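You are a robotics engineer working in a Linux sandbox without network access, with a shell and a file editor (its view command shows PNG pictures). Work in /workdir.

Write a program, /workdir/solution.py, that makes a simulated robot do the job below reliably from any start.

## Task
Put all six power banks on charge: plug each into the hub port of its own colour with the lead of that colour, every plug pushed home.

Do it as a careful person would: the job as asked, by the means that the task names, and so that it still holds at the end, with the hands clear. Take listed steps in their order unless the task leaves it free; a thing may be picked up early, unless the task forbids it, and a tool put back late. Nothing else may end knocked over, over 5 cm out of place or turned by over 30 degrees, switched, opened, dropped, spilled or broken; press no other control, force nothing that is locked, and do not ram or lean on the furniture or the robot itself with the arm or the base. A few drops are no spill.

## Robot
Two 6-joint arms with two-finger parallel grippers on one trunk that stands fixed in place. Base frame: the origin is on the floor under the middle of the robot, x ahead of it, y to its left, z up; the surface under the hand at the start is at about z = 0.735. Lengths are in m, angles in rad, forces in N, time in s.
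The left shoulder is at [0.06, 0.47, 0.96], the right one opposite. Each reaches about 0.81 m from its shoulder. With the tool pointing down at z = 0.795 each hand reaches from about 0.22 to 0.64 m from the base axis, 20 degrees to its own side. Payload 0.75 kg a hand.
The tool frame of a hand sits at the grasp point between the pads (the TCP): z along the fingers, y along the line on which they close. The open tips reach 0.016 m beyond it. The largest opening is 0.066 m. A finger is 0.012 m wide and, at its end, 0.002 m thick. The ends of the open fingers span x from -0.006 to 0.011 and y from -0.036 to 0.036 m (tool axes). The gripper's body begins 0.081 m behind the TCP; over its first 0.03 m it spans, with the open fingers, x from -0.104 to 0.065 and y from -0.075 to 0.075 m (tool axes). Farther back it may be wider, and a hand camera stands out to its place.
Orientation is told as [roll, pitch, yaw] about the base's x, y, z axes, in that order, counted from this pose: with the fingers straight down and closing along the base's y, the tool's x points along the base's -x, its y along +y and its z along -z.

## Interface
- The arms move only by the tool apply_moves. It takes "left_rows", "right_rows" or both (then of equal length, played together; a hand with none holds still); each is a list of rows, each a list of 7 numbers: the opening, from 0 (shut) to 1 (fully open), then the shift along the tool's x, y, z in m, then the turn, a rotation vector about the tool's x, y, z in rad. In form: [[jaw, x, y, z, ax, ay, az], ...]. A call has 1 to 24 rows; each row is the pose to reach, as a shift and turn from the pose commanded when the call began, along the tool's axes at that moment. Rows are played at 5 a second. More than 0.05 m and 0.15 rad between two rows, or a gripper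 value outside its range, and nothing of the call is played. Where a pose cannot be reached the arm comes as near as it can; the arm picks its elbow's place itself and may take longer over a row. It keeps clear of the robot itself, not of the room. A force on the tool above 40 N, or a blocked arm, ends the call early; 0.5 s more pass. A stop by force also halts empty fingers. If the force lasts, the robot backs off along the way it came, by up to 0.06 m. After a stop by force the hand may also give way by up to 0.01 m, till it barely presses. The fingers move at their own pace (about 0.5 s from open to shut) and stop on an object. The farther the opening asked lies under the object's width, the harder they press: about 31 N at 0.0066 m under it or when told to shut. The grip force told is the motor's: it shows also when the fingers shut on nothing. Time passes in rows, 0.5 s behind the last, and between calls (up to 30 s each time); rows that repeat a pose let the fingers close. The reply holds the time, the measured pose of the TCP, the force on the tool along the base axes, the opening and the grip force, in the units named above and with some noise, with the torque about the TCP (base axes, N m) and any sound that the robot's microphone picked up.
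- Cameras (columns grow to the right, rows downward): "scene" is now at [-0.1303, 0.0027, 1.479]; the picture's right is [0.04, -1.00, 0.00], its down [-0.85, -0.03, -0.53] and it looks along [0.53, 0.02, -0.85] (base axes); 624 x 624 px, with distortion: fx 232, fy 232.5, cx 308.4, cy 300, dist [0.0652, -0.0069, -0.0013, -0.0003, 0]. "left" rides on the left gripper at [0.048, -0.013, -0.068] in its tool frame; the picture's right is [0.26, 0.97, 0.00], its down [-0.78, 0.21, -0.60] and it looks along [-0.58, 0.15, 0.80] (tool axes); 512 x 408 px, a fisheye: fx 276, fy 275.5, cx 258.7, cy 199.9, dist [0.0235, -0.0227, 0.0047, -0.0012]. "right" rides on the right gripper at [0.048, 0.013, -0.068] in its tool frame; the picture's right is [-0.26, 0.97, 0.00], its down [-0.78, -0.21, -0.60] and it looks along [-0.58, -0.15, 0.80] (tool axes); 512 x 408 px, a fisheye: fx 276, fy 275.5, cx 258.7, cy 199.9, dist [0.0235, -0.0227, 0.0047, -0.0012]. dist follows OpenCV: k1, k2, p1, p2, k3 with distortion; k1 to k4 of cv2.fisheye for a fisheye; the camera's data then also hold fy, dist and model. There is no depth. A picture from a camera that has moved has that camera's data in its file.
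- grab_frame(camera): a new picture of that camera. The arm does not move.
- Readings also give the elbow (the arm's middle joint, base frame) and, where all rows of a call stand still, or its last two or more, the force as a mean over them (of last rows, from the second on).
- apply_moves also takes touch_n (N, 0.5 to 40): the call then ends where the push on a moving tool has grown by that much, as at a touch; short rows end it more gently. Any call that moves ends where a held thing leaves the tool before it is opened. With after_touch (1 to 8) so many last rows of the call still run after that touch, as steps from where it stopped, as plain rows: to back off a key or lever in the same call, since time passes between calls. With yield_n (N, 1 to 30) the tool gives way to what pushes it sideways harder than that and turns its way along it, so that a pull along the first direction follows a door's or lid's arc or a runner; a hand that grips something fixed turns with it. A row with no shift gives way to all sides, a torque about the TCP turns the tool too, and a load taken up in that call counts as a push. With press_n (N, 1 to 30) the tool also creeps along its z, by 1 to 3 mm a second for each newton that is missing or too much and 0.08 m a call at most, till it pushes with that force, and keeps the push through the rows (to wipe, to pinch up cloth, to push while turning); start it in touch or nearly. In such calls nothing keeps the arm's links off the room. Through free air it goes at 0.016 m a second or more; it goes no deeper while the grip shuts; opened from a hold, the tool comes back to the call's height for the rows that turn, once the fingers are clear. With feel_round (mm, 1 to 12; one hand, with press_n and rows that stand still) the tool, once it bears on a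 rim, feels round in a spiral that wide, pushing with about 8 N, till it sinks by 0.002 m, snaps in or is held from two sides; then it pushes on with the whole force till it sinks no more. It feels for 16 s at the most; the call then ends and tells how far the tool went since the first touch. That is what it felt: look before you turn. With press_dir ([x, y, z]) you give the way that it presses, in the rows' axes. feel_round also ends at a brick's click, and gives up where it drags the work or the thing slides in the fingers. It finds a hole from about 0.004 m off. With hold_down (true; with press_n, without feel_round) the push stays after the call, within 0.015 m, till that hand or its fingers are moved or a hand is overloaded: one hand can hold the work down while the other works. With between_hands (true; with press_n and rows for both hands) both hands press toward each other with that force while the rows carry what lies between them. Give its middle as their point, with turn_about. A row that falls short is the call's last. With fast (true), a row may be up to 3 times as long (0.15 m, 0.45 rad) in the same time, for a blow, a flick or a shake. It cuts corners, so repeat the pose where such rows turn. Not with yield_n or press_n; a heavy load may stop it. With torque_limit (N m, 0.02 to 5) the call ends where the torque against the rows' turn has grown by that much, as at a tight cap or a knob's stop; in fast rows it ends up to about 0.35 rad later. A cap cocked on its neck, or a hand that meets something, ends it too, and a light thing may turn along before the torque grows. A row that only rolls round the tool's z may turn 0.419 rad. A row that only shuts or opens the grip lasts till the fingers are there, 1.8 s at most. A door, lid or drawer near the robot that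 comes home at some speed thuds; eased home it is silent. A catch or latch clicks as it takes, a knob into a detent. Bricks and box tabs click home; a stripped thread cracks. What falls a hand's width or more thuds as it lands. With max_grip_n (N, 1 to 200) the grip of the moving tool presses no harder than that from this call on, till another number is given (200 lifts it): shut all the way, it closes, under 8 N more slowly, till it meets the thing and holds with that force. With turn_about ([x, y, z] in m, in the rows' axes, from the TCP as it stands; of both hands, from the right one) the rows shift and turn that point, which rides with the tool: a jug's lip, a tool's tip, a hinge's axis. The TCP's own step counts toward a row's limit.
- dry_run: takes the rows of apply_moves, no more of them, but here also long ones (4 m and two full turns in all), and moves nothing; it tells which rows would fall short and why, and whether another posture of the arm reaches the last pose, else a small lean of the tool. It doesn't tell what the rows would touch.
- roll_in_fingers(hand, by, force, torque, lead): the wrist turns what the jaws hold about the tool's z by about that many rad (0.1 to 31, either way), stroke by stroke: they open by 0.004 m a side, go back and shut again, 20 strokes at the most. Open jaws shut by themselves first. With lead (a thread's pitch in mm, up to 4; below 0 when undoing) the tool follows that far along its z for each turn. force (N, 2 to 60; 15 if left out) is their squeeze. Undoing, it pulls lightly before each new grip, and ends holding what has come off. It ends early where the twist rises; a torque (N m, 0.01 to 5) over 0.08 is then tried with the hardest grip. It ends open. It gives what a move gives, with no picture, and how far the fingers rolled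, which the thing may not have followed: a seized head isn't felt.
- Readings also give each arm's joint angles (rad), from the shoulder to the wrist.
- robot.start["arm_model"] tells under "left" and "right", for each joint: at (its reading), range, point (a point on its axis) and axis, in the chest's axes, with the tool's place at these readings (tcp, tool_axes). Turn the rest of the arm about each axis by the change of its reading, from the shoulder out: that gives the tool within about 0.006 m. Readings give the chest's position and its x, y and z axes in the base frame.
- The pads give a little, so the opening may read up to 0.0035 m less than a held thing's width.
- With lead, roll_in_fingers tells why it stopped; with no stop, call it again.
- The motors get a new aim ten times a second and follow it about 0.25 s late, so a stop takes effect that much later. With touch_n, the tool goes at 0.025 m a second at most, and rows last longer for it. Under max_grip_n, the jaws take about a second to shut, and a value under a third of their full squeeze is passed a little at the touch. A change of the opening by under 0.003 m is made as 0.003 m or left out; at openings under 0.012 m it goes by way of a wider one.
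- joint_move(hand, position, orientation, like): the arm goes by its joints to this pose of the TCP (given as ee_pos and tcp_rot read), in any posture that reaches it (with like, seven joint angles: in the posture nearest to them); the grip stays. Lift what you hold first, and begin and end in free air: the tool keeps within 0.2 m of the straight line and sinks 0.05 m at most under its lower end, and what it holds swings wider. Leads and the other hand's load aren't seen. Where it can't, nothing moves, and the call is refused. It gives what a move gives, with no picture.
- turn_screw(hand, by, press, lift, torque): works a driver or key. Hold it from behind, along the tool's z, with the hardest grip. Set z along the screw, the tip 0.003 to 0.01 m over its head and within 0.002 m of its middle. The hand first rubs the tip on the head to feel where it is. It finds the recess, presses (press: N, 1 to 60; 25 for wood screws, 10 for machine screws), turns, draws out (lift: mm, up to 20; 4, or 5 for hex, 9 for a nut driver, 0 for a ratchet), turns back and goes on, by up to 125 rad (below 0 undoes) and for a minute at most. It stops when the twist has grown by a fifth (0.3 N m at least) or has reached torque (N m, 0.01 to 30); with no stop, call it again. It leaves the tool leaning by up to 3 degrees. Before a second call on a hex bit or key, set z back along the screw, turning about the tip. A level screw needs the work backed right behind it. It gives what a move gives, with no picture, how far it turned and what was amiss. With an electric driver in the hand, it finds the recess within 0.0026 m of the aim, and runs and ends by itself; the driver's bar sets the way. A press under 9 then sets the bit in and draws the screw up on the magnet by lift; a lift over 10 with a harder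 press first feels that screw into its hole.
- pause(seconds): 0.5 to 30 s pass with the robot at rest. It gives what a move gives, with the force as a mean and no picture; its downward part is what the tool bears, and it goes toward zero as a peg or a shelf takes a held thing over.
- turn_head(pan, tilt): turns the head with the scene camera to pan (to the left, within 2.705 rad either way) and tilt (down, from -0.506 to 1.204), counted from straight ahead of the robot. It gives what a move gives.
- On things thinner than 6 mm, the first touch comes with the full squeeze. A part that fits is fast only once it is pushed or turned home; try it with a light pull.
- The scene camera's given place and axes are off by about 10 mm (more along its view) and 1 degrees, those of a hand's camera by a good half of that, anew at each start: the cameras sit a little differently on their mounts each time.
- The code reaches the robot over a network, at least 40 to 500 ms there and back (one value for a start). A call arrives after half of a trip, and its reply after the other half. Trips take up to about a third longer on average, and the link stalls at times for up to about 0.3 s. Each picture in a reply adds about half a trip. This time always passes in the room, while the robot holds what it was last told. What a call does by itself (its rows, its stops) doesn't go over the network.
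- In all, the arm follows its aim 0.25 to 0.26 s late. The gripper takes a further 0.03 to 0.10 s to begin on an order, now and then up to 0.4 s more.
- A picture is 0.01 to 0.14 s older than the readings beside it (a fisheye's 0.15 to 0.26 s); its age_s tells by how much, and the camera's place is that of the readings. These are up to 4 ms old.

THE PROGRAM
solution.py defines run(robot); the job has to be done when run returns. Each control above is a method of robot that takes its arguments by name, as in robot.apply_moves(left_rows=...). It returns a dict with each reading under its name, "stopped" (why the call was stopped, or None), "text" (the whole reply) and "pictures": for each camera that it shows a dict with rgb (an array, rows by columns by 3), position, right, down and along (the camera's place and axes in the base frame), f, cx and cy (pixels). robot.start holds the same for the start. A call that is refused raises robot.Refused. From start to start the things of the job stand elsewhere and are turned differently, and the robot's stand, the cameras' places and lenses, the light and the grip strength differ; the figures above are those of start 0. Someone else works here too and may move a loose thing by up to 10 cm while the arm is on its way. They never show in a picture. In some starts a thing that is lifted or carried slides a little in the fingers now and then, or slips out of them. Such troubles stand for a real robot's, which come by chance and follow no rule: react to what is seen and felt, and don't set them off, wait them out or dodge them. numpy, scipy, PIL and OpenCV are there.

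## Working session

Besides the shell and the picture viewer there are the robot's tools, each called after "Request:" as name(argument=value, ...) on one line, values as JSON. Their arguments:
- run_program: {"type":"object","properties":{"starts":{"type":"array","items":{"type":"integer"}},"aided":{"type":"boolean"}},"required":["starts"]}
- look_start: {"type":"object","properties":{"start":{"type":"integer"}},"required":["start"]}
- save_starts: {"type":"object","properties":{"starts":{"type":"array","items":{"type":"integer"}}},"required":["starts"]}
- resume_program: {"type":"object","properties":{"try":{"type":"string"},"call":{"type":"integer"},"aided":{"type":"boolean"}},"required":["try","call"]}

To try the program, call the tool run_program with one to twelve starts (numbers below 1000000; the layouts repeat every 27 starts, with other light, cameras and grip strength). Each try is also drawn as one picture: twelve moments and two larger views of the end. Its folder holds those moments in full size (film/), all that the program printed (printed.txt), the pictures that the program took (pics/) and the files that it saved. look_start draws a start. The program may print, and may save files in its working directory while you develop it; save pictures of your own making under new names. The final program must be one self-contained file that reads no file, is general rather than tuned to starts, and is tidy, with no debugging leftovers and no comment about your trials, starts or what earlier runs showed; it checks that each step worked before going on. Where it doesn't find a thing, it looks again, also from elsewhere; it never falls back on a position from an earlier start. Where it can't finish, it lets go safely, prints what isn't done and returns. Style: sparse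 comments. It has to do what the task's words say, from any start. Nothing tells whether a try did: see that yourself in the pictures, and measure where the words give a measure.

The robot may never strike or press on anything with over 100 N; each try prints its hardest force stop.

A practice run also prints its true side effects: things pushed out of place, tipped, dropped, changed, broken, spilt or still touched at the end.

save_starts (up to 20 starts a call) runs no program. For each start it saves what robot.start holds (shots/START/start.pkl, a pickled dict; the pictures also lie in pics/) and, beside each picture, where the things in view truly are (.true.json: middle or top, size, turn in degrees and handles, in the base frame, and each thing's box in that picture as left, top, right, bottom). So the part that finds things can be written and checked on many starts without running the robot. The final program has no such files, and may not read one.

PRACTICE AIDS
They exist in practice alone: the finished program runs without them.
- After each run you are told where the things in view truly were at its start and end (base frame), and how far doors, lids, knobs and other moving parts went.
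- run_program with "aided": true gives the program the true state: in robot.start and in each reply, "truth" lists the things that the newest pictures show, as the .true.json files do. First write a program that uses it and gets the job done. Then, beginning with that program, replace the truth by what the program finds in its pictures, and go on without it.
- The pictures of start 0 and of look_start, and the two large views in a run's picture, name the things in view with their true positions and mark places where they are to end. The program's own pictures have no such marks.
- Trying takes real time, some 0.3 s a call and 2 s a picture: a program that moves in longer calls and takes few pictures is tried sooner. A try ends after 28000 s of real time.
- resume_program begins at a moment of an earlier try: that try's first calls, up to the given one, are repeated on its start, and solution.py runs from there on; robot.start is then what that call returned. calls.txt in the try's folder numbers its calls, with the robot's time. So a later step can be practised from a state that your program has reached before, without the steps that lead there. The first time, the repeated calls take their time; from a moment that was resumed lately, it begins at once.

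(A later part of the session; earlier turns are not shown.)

View /workdir/tmp/a.png

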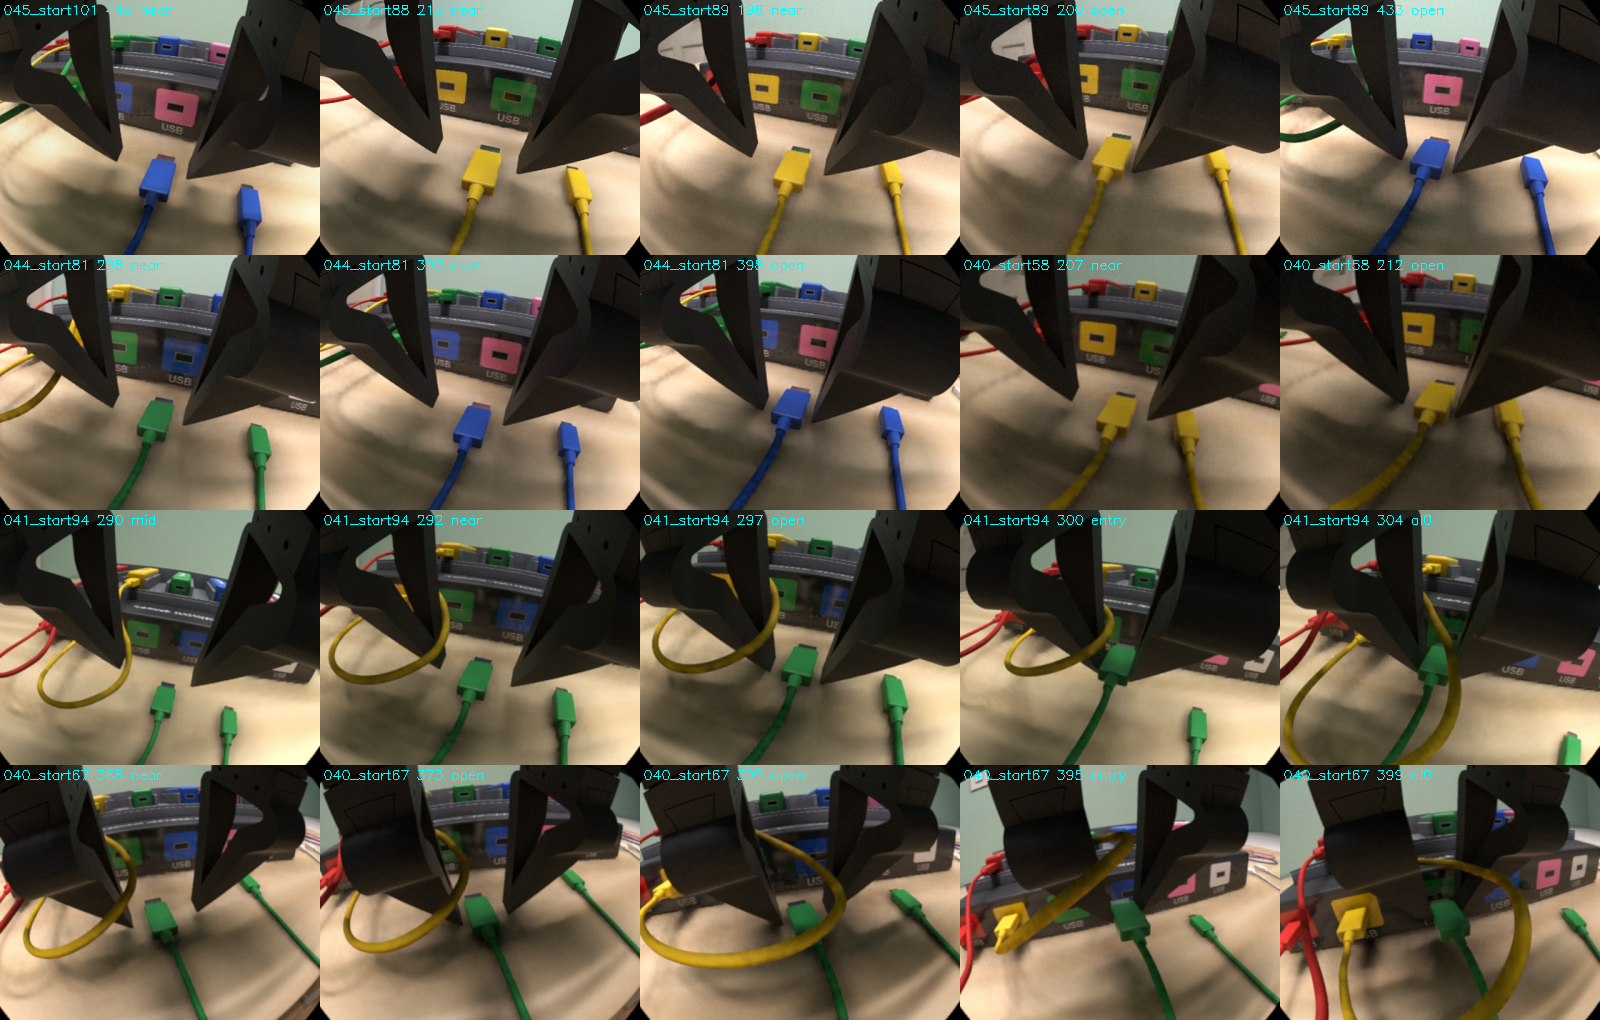

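```bash
cd /workdir; ls; wc -l src/*.py; cmp solution.py tmp/final_046.py && echo same; cat src/g_job.py
```

```text
an1.py
an10.py
an11.py
an12.py
an13.py
an2.py
an3.py
an4.py
an5.py
an6.py
an7.py
an8.py
an9.py
ba0.py
ba1.py
ba2.py
ba3.py
ba4.py
build.py
cam.py
colstat.py
dev.py
e1.py
e2.py
e3.py
e4.py
e5.py
e6.py
e7.py
ed.py
edge0.py
exp1.py
exp2.py
exp3.py
exp4.py
exp5.py
exp6.py
final.py
fing0.py
fing1.py
fing2.py
kin.py
lay.py
lib0.py
lint.py
mont.py
pics
plat.py
res.py
runs
shots
solution.py
src
start0
summ.py
t_al.py
t_brace.py
t_brace2.py
t_close.py
t_cord.py
t_cord2.py
t_cord3.py
t_end.py
t_f.py
t_f2.py
t_feas.py
t_ferry.py
t_g2.py
t_gl.py
t_gl2.py
t_gl3.py
t_guard.py
t_hold.py
t_hook.py
t_hub.py
t_land.py
t_lay.py
t_line.py
t_lu.py
t_m.py
t_mask.py
t_near.py
t_out.py
t_ov.py
t_ov2.py
t_ov3.py
t_ov4.py
t_ov5.py
t_p.py
t_pl.py
t_plan.py
t_plat.py
t_plat2.py
t_plat3.py
t_plat4.py
t_play.py
t_port.py
t_port2.py
t_post.py
t_roll.py
t_side.py
t_slide.py
t_snd.py
t_st.py
t_stop.py
t_v.py
t_w.py
t_w2.py
t_w3.py
t_w4.py
t_w5.py
t_y.py
tmp
v1.py
w0.py
x_hair.py
x_plat.py
x_plat2.py
xferry.py
xlib.py
   179 src/a_base.py
   137 src/b_fit.py
    72 src/b_hand.py
    98 src/c_station.py
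   150 src/c_tplug.py
    83 src/c_ucord.py
   220 src/d_arm.py
    51 src/e_room.py
   327 src/f_plan.py
   922 src/g_job.py
     8 src/h_run.py
  2247 total
same


# ---------------------------------------------------------------- the job

KEYS = [(colour, kind) for colour in range(6) for kind in (WIDE, NARROW)]
FORCES = (1.5, 4, 7, 9.5, 12, 14, 16, 18, 20, 22)
HARDEST = 28
BRACE = 13
MOVES = 7
SURE = 3  # a plug that hasn't snapped in counts as home only after hard pushes with so many different grips
GUARD = 25
THREAD = 0.0003
TIP_OVER = 0.75
SLIPS = [(0, 0, 0), (0.004, 0, 0), (-0.004, 0, 0), (0, 0.003, 0), (0, -0.003, 0), (0, -0.006, 0), (0, 0, 0.2), (0, 0, -0.2), (0, 0, 0.45), (0, 0, -0.45)]
Sighting = namedtuple("Sighting", "pose rank crowd")


def plug_outline(pic, X, kind, pad=0.0, grow=0):
    half = BODY[kind] / 2 + pad
    return pic.outline(put(X, corners((-BODY[kind][0] - BOOT[0] - pad, -half[1], -half[2]), (BLADE[kind][0] + pad, half[1], half[2]))), grow)


def crowding(pic, key, X, back):
    """How much of the room that the fingers need is taken by cords or plugs."""
    colour, kind = key
    x, half = -back * BODY[kind][0], girth(X, kind) / 2
    beside = lattice((x - 0.009, half + 0.001, -0.002), (x + 0.009, half + 0.011, -0.002), 0.001)
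    uv = pic.pixels(put(righted(X), np.r_[beside, beside * (1, -1, 1)]))
    shown = pic.sees(uv) & ~pic.lookup(plug_outline(pic, X, kind, grow=2), uv)
    return float((pic.lookup(pic.clutter(), uv)[shown] > 0.5).sum() / max(shown.sum(), 100))


def level_hold(hold, kind):
    """The pads centre a plug and set it square; only its place between them and its pitch are free."""
    back = pose(-0.7 * BODY[kind][0] * EX)
    T = hold @ back
    ahead = T[:3, 0] * (1, 0, 1) / norm(T[[0, 2], 0])
    side = np.sign(T[1, 1]) * EY
    return pose(T[:3, 3] * (1, 0, 1), np.c_[ahead, side, np.cross(ahead, side)]) @ inv(back)


class Job:
    def __init__(self, robot):
        self.robot, self.arms = robot, [Arm(robot, "left"), Arm(robot, "right")]
        self.arms[0].other, self.arms[1].other = self.arms[::-1]
        self.station, self.edge, self.bank_shift = None, 0.28, np.zeros(6)
        self.gripped, self.grip_width = None, 0.0
        self.seen, self.fresh, self.guess, self.hint, self.lines = {}, set(), {}, {}, {}
        self.last = None  #D
        self.offered, self.home, self.unsure = set(), set(), True
        self.tries, self.snags, self.fails, self.proof, self.tugs, self.tips = (Counter() for _ in range(6))
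        self.moves, self.misses, self.landings, self.laid = Counter(), Counter(), Counter(), {key: [] for key in KEYS}

    def room(self, but=None):
        return Room(self.station, (self.home | self.offered) - {but}, self.edge)

    # ------------------------------------------------------------ getting about

    def rest_pose(self, arm):
        return upright((0.36, 0.5 * arm.side, 1.05))

    def travel(self, arm, goal, width, but=None):
        for other in self.arms:
            if other is not arm and norm(gap(other.tool, self.rest_pose(other))[:3]) > 0.05:
                self.go(other, self.rest_pose(other), FULL)
        self.go(arm, goal, width, but)

    def go(self, arm, goal, width, but=None):
        if arm.adrift:
            self.rise(arm)
        way = free_way(arm, goal, max(width, arm.width), self.room(but))
        if way is None:
            raise Snag("found no way for the hand")
        if arm.tool[2, 3] < TABLE + 0.11 and len(way) > 1:
            arm.move(way.pop(0), rest=0)
        arm.move(*way, jaw=width, step=0.04)

    def recover(self):
        """Lets go of what is held, low over the table if it can, and brings the hands clear."""
        for arm in self.arms:
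            arm.adrift |= bool(arm.tool[2, 3] < TABLE + 0.14)
            for step in (self.let_go, self.rise):
                try:
                    step(arm)
                except (Snag, self.robot.Refused):
                    pass

    def let_go(self, arm):
        if arm.jaw > 0:
            return
        try:
            over = put(inv(self.station), put(arm.tool, TIP * EZ))
            drop, beside = max(0, over[2] - 0.012), abs(over[1]) > 0.22
            # A hanging cord is laid out to one side; lowered straight down it would kink.
            aside = min(drop, 0.14) * (np.sign(over[1]) if beside else arm.side) * (arm.width < 0.0045)
            if arm.width > THREAD and (over[0] < -0.035 or beside):
                arm.move(moved(arm.tool, aside * self.station[:3, 1] - drop * EZ), step=0.01, touch_n=20)
        finally:
            arm.open_to(arm.width + 0.01)

    def back_off(self, arm):
        """Draws the fingers back along their length, or as nearly so as the robot's body allows."""
        ways = [arm.tool @ pose(-0.035 * EZ), moved(arm.tool, 0.035 * EZ), moved(arm.tool, (0.012, 0, 0.033))]
        arm.move(ways[np.maximum(arm.strain(ways), 0.85).argmin()], step=0.012)

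    def rise(self, arm):
        if arm.tool[2, 3] < TABLE + 0.14:
            self.back_off(arm)
            arm.move(eased(arm, moved(arm.tool, 0.03 * EX * (body_gap(arm.tool[None])[0] < 0.02)), 0.15))
        if arm.adrift:
            arm.swing(self.rest_pose(arm))

    # ------------------------------------------------------------ setting up

    def calibrate(self, arm):
        """Finds where the hand's camera sits, from pictures of the fingers."""
        for x, y, tilt in ((0.40, 0.40, 0), (0.40, 0.52, 0.2), (0.46, 0.46, 0.6)):
            arm.move(upright((x, y * arm.side, 0.96), 0, tilt))
            shots = []
            for width in (0.036, FULL):
                arm.open_to(width)
                shots.append((arm.look(), arm.width))
            fit = fit_mount(shots, inv(arm.read) @ shots[-1][0].told)
            log('mount', arm.hand, show(inv(fit.pose)), '%.2f' % fit.share)  #D
            if fit.share > 0.8:
                arm.mount = inv(fit.pose)
                return arm.move(self.rest_pose(arm))
        raise Snag("could not find the fingers in their camera's picture")

    def fit_station(self, pic, S, pivot, sigma, rough):
        start = station_search(pic, S, pivot, sigma)[0] if rough else None
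        views = [(pic, pic.cam, lambda M: station_edges(M, self.bank_shift, self.home))]
        return Fit(views, S, pivot, sigma, (8, 5, 3, 2, 1.5), start=start, groups=15, grow=0.4, slack=[(1 + k, EY, 0.0008) for k in range(6)])

    def sight_station(self, pic, rough):
        """The best fit of the station in a picture, from a pose that may be some centimetres off."""
        pivot, sigma, hidden, fits = pose(pic.cam[:3, 3]), np.r_[0.025, 0.025, 0.015, 0.06, 0.06, 0.07], pic.hidden, []
        for S in [rough] + [station_search(pic, rough, pivot, t * sigma, self.home)[0] for t in (1, 0.4)]:
            pic.hidden = hidden.copy()
            self.hide_plugs(pic, S, self.room().plugs, 0.003)
            fits += [self.fit_station(pic, S, pivot, 0.5 * sigma, searched) for searched in (False, True)]
        return max(fits, key=lambda fit: fit.merit)

    def find_station(self):
        """Finds the hub, and squares each arm's readings with it."""
        for arm in self.arms:
            if self.station is not None:
                self.go(arm, self.rest_pose(arm), FULL)
        scene = Picture(self.robot.grab_frame(camera="scene")["pictures"]["scene"])
        score, rough = station_from_afar(scene)
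        if score < 0.4:
            raise Snag("did not find the hub")
        self.station, views = rough, []
        for arm in self.arms:
            for x, y, z in ((-0.03, 0.15, 0.13), (-0.06, 0.17, 0.16), (-0.08, 0.12, 0.13)):
                self.travel(arm, eased(arm, upright(put(rough, (x, y * arm.side, z)), heading(rough), 0.5), 0), FULL)
                fit = self.sight_station(shot(arm, 'station'), rough)
                log('station', arm.hand, '%.2f %d' % (fit.share, fit.count), show(fit.pose), fit.slack * 1e3)  #D
                if fit.share > 0.75 - 0.01 * len(self.home) and fit.count > 70 - 2 * len(self.home):
                    break
            else:
                raise Snag("could not make out the hub's ports")
            self.bank_shift += fit.slack
            views.append((arm.read, inv(fit.pose) @ arm.tool))
        read, local = (np.array([view[k][:2, 3] for view in views]) for k in (0, 1))
        yaw = wrap(np.arctan2(*(read[0] - read[1])[::-1]) - np.arctan2(*(local[0] - local[1])[::-1]))
        self.station = flat(*(read.mean(0) - rot(yaw * EZ)[:2, :2] @ local.mean(0)), TABLE, yaw)
        for arm, (read, local) in zip(self.arms, views):
            T = self.station @ local
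            arm.skew, arm.shift = T[:3, :3] @ read[:3, :3].T, T[:3, 3] - read[:3, 3]
        self.unsure = False
        log('S', show(self.station), [(a.shift * 1e3, rotvec(a.skew) / DEG) for a in self.arms])  #D

    def find_edge(self):
        """The table's front edge is the last sharp rise in brightness on the way to the hub."""
        edges = []
        for y in self.station[1, 3] + np.array([0.08, -0.16]):
            pic, xs = self.view((0.25, y), 0.17, 'edge'), np.arange(0.16, self.station[0, 3] - 0.06, 0.002)
            light, seen = pic.from_above(pic.rgb[..., 2], xs, y + np.linspace(-0.05, 0.05, 41), TABLE)
            rises = np.where(seen[4:] & seen[:-4], (light[4:] + 8) / (light[:-4] + 8), np.nan)
            sharp = (rises > 1.25).sum(1) > np.maximum(0.5 * np.isfinite(rises).sum(1), 8)
            edges.append(xs[1:-3][sharp].max(initial=PLATFORM[1][0] + 0.02))
        self.edge = max(edges)
        log('EDGE', np.array(edges) * 1e3)  #D

    # ------------------------------------------------------------ finding plugs

    def hide_plugs(self, pic, S, keys, pad):
        for key in keys:
            pic.hidden |= plug_outline(pic, S @ port(key), key[1], pad)

    def hide_hub(self, pic):
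        for box in HUB:
            pic.hidden |= pic.outline(put(self.station, corners(np.maximum(box[0], (-1, -1, 0.004)), box[1])))
        self.hide_plugs(pic, self.station, self.room().plugs, 0.004)

    def anchor(self, pic):
        """Corrects a picture's camera pose by the hub, where enough of the hub is in view."""
        hidden = pic.hidden.copy()
        self.hide_plugs(pic, self.station, self.room().plugs, 0.002)
        if pic.sees(pic.pixels(put(self.station, PORT_EDGES[:, :3]))).sum() > 40:
            fit = self.fit_station(pic, self.station, pose(pic.cam[:3, 3]), np.repeat((0.007, 0.03), 3), True)
            if fit.share > 0.7 and fit.count > 50:
                pic.cam = self.station @ inv(fit.pose) @ pic.cam
                SHOTS[-1]['cam'] = pic.cam  #D
        pic.hidden = hidden

    def view(self, spot, height, tag):
        """A picture of a place on the table, from above."""
        options = [(arm, upright((spot[0] - height * np.tan(tilt) + shift, spot[1], TABLE + height), 0, tilt))
                   for tilt, shift in ((0, 0), (-0.25, 0.02), (0.25, -0.01), (0.5, -0.02)) for arm in self.arms]
        costs = [max(arm.strain([T])[0], 0.6) + 0.01 * k + 0.05 * (arm.tool[2, 3] > 1) + (clearance([T], FULL, self.room())[0] < 0.015)
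                 for k, (arm, T) in enumerate(options)]
        arm, T = options[np.argmin(costs)]
        self.travel(arm, eased(arm, T, 0), FULL)
        pic = shot(arm, tag)
        self.anchor(pic)
        return pic

    def glance(self, spot, height, colours):
        """Looks at a place and notes the loose plugs of these colours."""
        pic = self.view(spot, height, 'glance')
        self.hide_hub(pic)
        for colour in colours:
            kinds = [kind for kind in (WIDE, NARROW) if (colour, kind) not in self.room().plugs]
            for at in thick_spots(pic, colour, np.add(spot[:2], (0.04, 0)), 0.2) if kinds else ():
                (score, X), kind = max(((plug_guess(pic, colour, kind, at), kind) for kind in kinds), key=lambda guess: guess[0][0])
                key, rank = (colour, kind), score - norm(X[:3, 3] - pic.cam[:3, 3])
                log('   saw', name(key), '%.2f' % score, X[:2, 3] * 1e3, '%.0f' % (heading(X) / DEG))  #D
                self.hint[colour] = max(self.hint.get(colour, (-1,)), (rank, *at))
                if score > 0.55 and (key not in self.fresh or rank > self.seen[key].rank or rank > 0.55 and norm(X[:2, 3] - self.guess[key]) > 0.035):
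                    self.seen[key] = Sighting(X, rank, min(crowding(pic, key, X, back) for back in (0.45, 0.7)))
                    self.guess[key] = X[:2, 3]
                    self.fresh.add(key)
        return pic

    def viewpoints(self):
        y, near = self.station[1, 3], max(self.edge + 0.08, 0.31)
        side = [(near, 0.2), (near, 0.42), (near + 0.14, 0.45), (near + 0.28, 0.46), (near + 0.28, 0.3), (near + 0.14, 0.28)]
        return [np.array([x, y + sign * dy]) for sign in (1, -1) for x, dy in side] + [np.array([near, y])]

    def clear_view(self, key):
        return key in self.fresh and self.seen[key].rank > 0.5

    def survey(self):
        for spot in self.viewpoints():
            colours = {key[0] for key in KEYS if key not in self.home and not self.clear_view(key)}
            own = {colour for colour in colours if (colour < 3) == (spot[1] > self.station[1, 3])}
            if own:
                self.glance(spot, 0.17, own)

    def locate(self, keys):
        """Looks for a lead's loose plugs where the first of them should be, and then all over the table."""
        key = keys[0]
        self.fresh -= set(keys)
        self.hint.pop(key[0], None)
        guess = self.guess.get(key, put(self.station, (0, 0.3 if key[0] < 3 else -0.3, 0))[:2])
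        spots = sorted(self.viewpoints(), key=lambda spot: norm(spot - guess))
        if len(keys) == 1:
            spots = [spot for spot in spots if norm(spot - (self.station @ port(mate(key)))[:2, 3]) < CORD + 0.05]
        spots, done = [guess - (0.025, 0)] + spots, []
< truncated lines 396-767 >
..., self.holdinfo, self.portinfo, 'hold', hold[:3, 3] * 1e3, '%.1f' % (np.arctan2(hold[2, 0], -hold[0, 0]) / DEG), 'tip', show(inv(P) @ arm.tool @ hold @ pose(BLADE[key[1]][0] * EX)))  #D
        return hold, S, P

    def stroke(self, arm, aim, axis):
        """Backs off and comes up to a commanded pose in one even move, so that the joints' friction repeats."""
        back = moved(aim, -STAND_OFF * axis)
        arm.play(steps(arm.aim, back, 0.01, 0.05) + [back] + steps(back, aim, 0.004, 1) + [aim])

    def line_up(self, arm, key, hold, S, P, offset):
        """Brings the tip of the blade into the mouth of the port, bearing only lightly on the rim if it meets that."""
        tip = pose(BLADE[key[1]][0] * EX)
        wanted = lambda depth: P @ pose(np.r_[depth, offset]) @ inv(hold @ tip)
        lead = lambda: (arm.aim - arm.read)[:3, 3] @ P[:3, 0]
        arm.move(wanted(-0.006), step=0.004)
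        free = lead()
        for k in range(9):
            hold, S, P = self.sight(arm, key, hold, S, 'al%d' % k)
            miss = untwist(inv(P @ pose(np.r_[0, offset])) @ arm.tool @ hold @ tip)
            if abs(miss[1:3]).max() < 0.0007 + 0.0001 * k and miss[0] > -0.0015 and norm(miss[3:]) < 0.05 + 0.003 * k:
                return hold, S, P
            change = gap(arm.tool, wanted(0.0005 if k else -0.0005)) * (0.7 if k else 1)
            if lead() > free + 0.0025:
                change[:3] -= max(0, change[:3] @ P[:3, 0] + lead() - free - 0.004) * P[:3, 0]
            self.stroke(arm, pose(arm.aim[:3, 3] + change[:3], rot(change[3:]) @ arm.aim[:3, :3]), P[:3, 0])
        raise Snag(f"could not line up the {name(key)}")

    def push(self, arm, key, P, depth):
        """Pushes straight in, harder while nothing gives and the plug doesn't buckle; tells whether it pushed its hardest."""
        axis, start, lag, snaps = P[:3, 0], arm.read, arm.lag, arm.snaps
        stage, gone, risen = 0, 0.0, 0.0
        while stage < len(FORCES) and arm.snaps == snaps and depth + gone < BLADE[key[1]][0] + 0.006 and -0.003 < risen < 0.0018:
            if FORCES[stage] > 10 and depth + gone < 0.002 or -arm.force @ axis > HARDEST:
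                break
            arm.lean(moved(start, (gone + 0.0005) * axis), FORCES[stage] * axis, lag)
            shift = put(arm.read, 0.013 * EZ) - put(start, 0.013 * EZ)
            log('   push %.1f' % FORCES[stage], shift @ P[:3, :3] * 1e3, 'F', arm.force @ P[:3, :3], *txt(arm))  #D
            stage += shift @ axis - gone < 0.0012
            gone, risen = shift @ axis, shift[2]
        arm.lean(moved(start, gone * axis), -axis, lag)
        return stage == len(FORCES)

    def press_home(self, arm, key, hold, S, P):
        """Pushes till the plug snaps in, three times at most; tells whether it is in far enough to be let go."""
        blade, snaps, firm = BLADE[key[1]][0], arm.snaps, False
        depth = (inv(P) @ arm.tool @ hold)[0, 3] + blade
        try:
            for _ in range(3):
                firm |= self.push(arm, key, P, depth)
                if arm.snaps > snaps:
                    break
                hold, S, P = self.sight(arm, key, hold, S, 'end', True)
                miss = untwist(inv(P) @ arm.tool @ hold @ pose(blade * EX))
                if miss[0] < 0.0011 or abs(miss[1]) > (0.0014 if miss[0] < 0.0035 else 0.003) or abs(miss[2]) > 0.003:
                    return False
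                # Fingertips that reach the plug's face meet the hub before the plug is home; that takes a new grip.
                if put(inv(hold), finger_corner(0, 1, "front", TIP))[0] > -0.002 and arm.snaps == snaps:
                    return miss[0] > 0.5 * blade
                if norm(miss[3:]) > 0.06:
                    self.straighten(arm, key, hold, P)
                depth = max(miss[0], 0.0025)
            else:
                if depth < 0.6 * blade:
                    return False
        except Turned:
            raise
        except Snag as trouble:
            print(trouble)
            firm |= arm.adrift
        self.proof[key] += SURE if arm.snaps > snaps else firm
        return True

    def straighten(self, arm, key, hold, P):
        """Sets a plug that stands in its port square with it."""
        out = (inv(P) @ arm.tool @ hold)[0, 3]
        arm.move(P @ pose(out * EX) @ inv(hold), step=0.004)

    def bear_down(self, arm, colour, spot):
        """Presses on a bank with both fingertips; tells whether they stay on it."""
        self.go(arm, moved(spot, 0.04 * EZ), 0.04)
        spot = moved(spot, bank_offset(shot(arm, 'brace'), self.station, colour))
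        arm.move(moved(spot, 0.015 * EZ), moved(spot, 0.005 * EZ), jaw=0.012, step=0.008)
        lag = arm.lag
        arm.lean(arm.as_read(spot), -4 * EZ, lag)
        arm.lean(arm.read, -BRACE * EZ, lag)
        log('  brace', arm.hand, show(inv(self.station) @ spot @ pose(TIP * EZ)), gap(spot, arm.tool)[:3] * 1e3, arm.force)  #D
        return arm.tool[2, 3] > spot[2, 3] - 0.008

    @contextmanager
    def braced(self, worker, key):
        """Holds the hub down with the other hand where a push toward one of its ends would slide it round."""
        arm = self.arms[worker is self.arms[0]]
        plan = plan_brace(arm, key, self.station) if abs(port(key)[1, 3]) > MIDDLE_PORTS else None
        lift = lambda: arm.move(moved(arm.tool, 0.045 * EZ), step=0.008)
        try:
            for _ in range(2) if plan else ():
                if self.bear_down(arm, *plan):
                    break
                lift()
            yield
        finally:
            if plan and arm.tool[2, 3] < plan[1][2, 3] + 0.02:
                lift()

    def first_sight(self, arm, key, hold):
        """Looks for the port, from other places too where the fingers hide too much of the hub."""
        for shift in ((-0.012, -0.015, 0.01), (-0.02, 0.005, 0.02), (-0.035, -0.01, 0.035)):
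            with suppress(Hidden):
                return self.sight(arm, key, hold, self.station, 'entry', True)
            arm.move(stand_off(key, self.station) @ pose(shift) @ inv(hold), step=0.012)
        return self.sight(arm, key, hold, self.station, 'entry', True)

    def dock(self, arm, key, hold):
        """Puts a held plug into its port and lets go; if it won't enter, it is laid back at its berth."""
        S = self.station
        self.proof[key] = 0
        try:
            hold, S, P = self.first_sight(arm, key, hold)
            self.offered.add(key)
            arm.move(stand_off(key, S) @ inv(hold), step=0.012)
            with self.braced(arm, key):
                with suppress(Hidden):
                    hold, S, P = self.sight(arm, key, hold, S, 'down', True)
                for offset in ((0, 0), (0, 0), (0, 0.0012), (0, -0.0012)):
                    hold, S, P = self.line_up(arm, key, hold, S, P, np.array(offset))
                    if self.press_home(arm, key, hold, S, P):
                        return self.release(arm)
                    arm.move(stand_off(key, S) @ inv(hold), step=0.004)
            raise Snag(f"the {name(key)} did not go in")
        except Snag:
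            if arm.jaw == 0 and arm.width > 0.005:
                X = S @ flat(-0.036, berth(key[0])[1] + 0.028 * (1 - 2 * key[1]), BODY[key[1]][2] / 2, 0)
                way = [stand_off(key, S), S @ port(key) @ pose(-(0.036 + port(key)[0, 3]) * EX), moved(X, 0.02 * EZ)]
                arm.move(*(T @ inv(hold) for T in way), step=0.008)
                self.lay_down(arm, key, hold, X)
            raise

    def redock(self, key, X):
        """Takes a plug that stands part of the way in its port, and pushes it home."""
        log('AGAIN', name(key))  #D
        plan = self.port_plan(key)
        X = self.confirmed(key, self.fit_seated(self.approach(key, plan, X), key)[0])
        arm, hold = plan.arm, self.pick(key, plan, X)
        try:
            with self.braced(arm, key):
                hold, S, P = self.sight(arm, key, hold, self.station, 'again', True)
                self.straighten(arm, key, hold, P)
                self.press_home(arm, key, *self.sight(arm, key, hold, S, 'again'))
        finally:
            self.release(arm)
        self.inspect(key, arm)

    def port_plan(self, key):
        options = [(dock_effort(arm, key, usual_hold(key[1], tilt), self.room(key)) + (tilt - 0.45) ** 2, arm, tilt) for arm in self.arms for tilt in TILTS]
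        cost, arm, tilt = min(options, key=lambda option: option[0])
        return Plan(cost, arm, tilt, False, None, True)

    def inspect(self, key, arm=None):
        """Looks at a port and notes whether its plug is home; tells the plug's pose if it is only part of the way in."""
        plan, X, pushed = self.port_plan(key), None, self.proof[key] >= SURE
        for view in ([None] if arm else []) + [(0.075 - 0.03 * key[1], 0), (0.04, 0.012), (0.04, -0.012), (0.02, 0)]:
            if view:
                arm, at = plan.arm, self.station @ port(key) @ pose(view[1] * EY)
                self.travel(arm, moved(grip_pose(at, key[1], plan.tilt), view[0] * EZ), 0.04, key)
            else:
                arm.open_to(0.04)
            fit, off = self.fit_seated(shot(arm, 'seat'), key)
            if fit.share > 0.55 and fit.count > 12:
                if pushed and off[0, 3] > -0.002 and norm(rotvec(off)) < 0.09:
                    self.home.add(key)
                    self.offered.discard(key)
                    return None
                X, pushed = fit.pose, pushed and X is None
                if not pushed:
                    break
        self.home.discard(key)
        (self.offered.discard if X is None else self.offered.add)(key)
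        self.guess[key] = put(self.station, (-0.05, port(key)[1, 3], 0))[:2]
        self.proof[key] = min(self.proof[key], SURE - 1)
        return X

    # ------------------------------------------------------------ the whole

    def bring(self, key, plan, again=False):
        """Takes a plug from the table to its port, or to a place on the way."""
        log('PLAN', name(key), 'cost %.2f' % plan.cost, plan.arm.hand, plan.tilt, plan.turned, 'dock' if plan.docks else show(inv(self.station) @ plan.goal), 'from', show(inv(self.station) @ self.seen[key].pose))  #D
        self.last = key  #D
        self.fails[key] += not again
        before = self.seen[key].pose
        pic = self.approach(key, plan, before)
        self.hide_plugs(pic, self.station, self.room().plugs, 0.004)
        X = self.confirmed(key, refind_plug(pic, key, before))
        if on_side(X) != on_side(before) or askew(X) and plan.docks and not again:
            self.seen[key] = self.seen[key]._replace(pose=X)
            plan = None if again else self.plan(key)
            if plan is None:
                raise Snag(f"found no grip on the {name(key)} as it lies")
            return self.bring(key, plan, True)
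        back = min((0.7, 0.55, 0.4, 0.82), key=lambda back: crowding(pic, key, X, back) + 0.03 * abs(back - 0.7))
        hold = self.pick(key, plan, X, back)
        self.tips[key] += on_side(X)
        self.carry(key, plan, hold)
        self.fails[key] = 0
        if plan.docks:
            self.dock(plan.arm, key, hold)
            self.inspect(key, plan.arm)
        else:
            self.lay_down(plan.arm, key, hold, plan.goal)
            self.laid[key].append(plan.goal)

    def begin(self, colour):
        """Clears a loose lead's lane, brings the lead to its berth, or from there plugs in its first end; tells whether it found a way."""
        view = self.study(colour, lambda: self.berthed(colour))
        for other in self.in_lane(colour):
            log('NOTE', COLOURS[other], 'is in the lane of', COLOURS[colour])  #D
            if self.shift(other, *self.study(other)):
                return True
        key = self.loose(colour)[0]
        direct = self.neat(colour) and self.fails[key] < 2 and plan_direct(self.arms, key, self.seen[key].pose, self.room())
        if direct and self.berthed(colour):
            self.bring(key, direct)
            return True
        arrived = any(self.off_berth(colour, self.seen[end].pose) < 0.12 for end in self.fresh & {key, mate(key)})
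        if arrived and self.landings[colour] > 1 + (self.tips[key] + self.tips[mate(key)]) // 2:
            return False
        log('   lies', *[show(inv(self.station) @ self.seen[k].pose) + ' %.2f' % self.seen[k].crowd for k in self.loose(colour) if k in self.fresh])  #D
        return self.shift(colour, *view, direct)

    def step(self, colour):
        """Brings a lead a step nearer to being plugged in."""
        if self.unsure:
            self.find_station()
        for key in ((colour, WIDE), (colour, NARROW)):
            doubt = self.fails[mate(key)] if key in self.home else key in self.proof and key not in self.seen
            X = self.inspect(key) if doubt or key in self.offered else None
            if X is not None:
                self.last = key  #D
                return self.redock(key, X)
        if colour in self.unplugged() and self.moves[colour] < MOVES and self.begin(colour):
            return
        if self.loose(colour):
            self.locate(self.loose(colour))
            keys = self.loose(colour)
            for key in keys:
                plan = self.plan(key) if key in self.fresh and self.fails[key] % 3 < 2 else None
                if plan:
                    return self.bring(key, plan)
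            key = keys[self.tries[colour] % len(keys)]
            self.last = key  #D
            self.fails[key] += 1
            self.tug(key)

    def attempt(self, action, *args):
        try:
            action(*args)
            return True
        except (Snag, self.robot.Refused) as trouble:
            print(f"{trouble}; trying again")
            self.unsure |= isinstance(trouble, Hidden)
            self.recover()
            return False

    def set_up(self):
        for arm in self.arms:
            arm.move(self.rest_pose(arm))
        for arm in self.arms:
            if arm.mount is None:
                self.calibrate(arm)
        self.find_station()
        self.find_edge()
        self.survey()

    def work(self):
        if not any(self.attempt(self.set_up) for _ in range(3)):
            return
        while self.queue():
            while self.queue():
                colour = self.queue()[0]
                self.tries[colour] += 1
                done = self.attempt(self.step, colour)
                self.snags[colour] = 0 if done else self.snags[colour] + 1
                if done: log('HOME' if self.last in self.home else 'STEP', name(self.last), CALLS[0])  #D
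                if sum(self.tries.values()) > len(self.home) + LIMIT[0]: return  #D
            for key in sorted(self.home):
                any(self.attempt(self.inspect, key) for _ in range(2))
            log('CHECKED', len(self.home), CALLS[0])  #D

    def finish(self):
        self.recover()
        for arm in self.arms:
            self.attempt(self.go, arm, self.rest_pose(arm), FULL)
```

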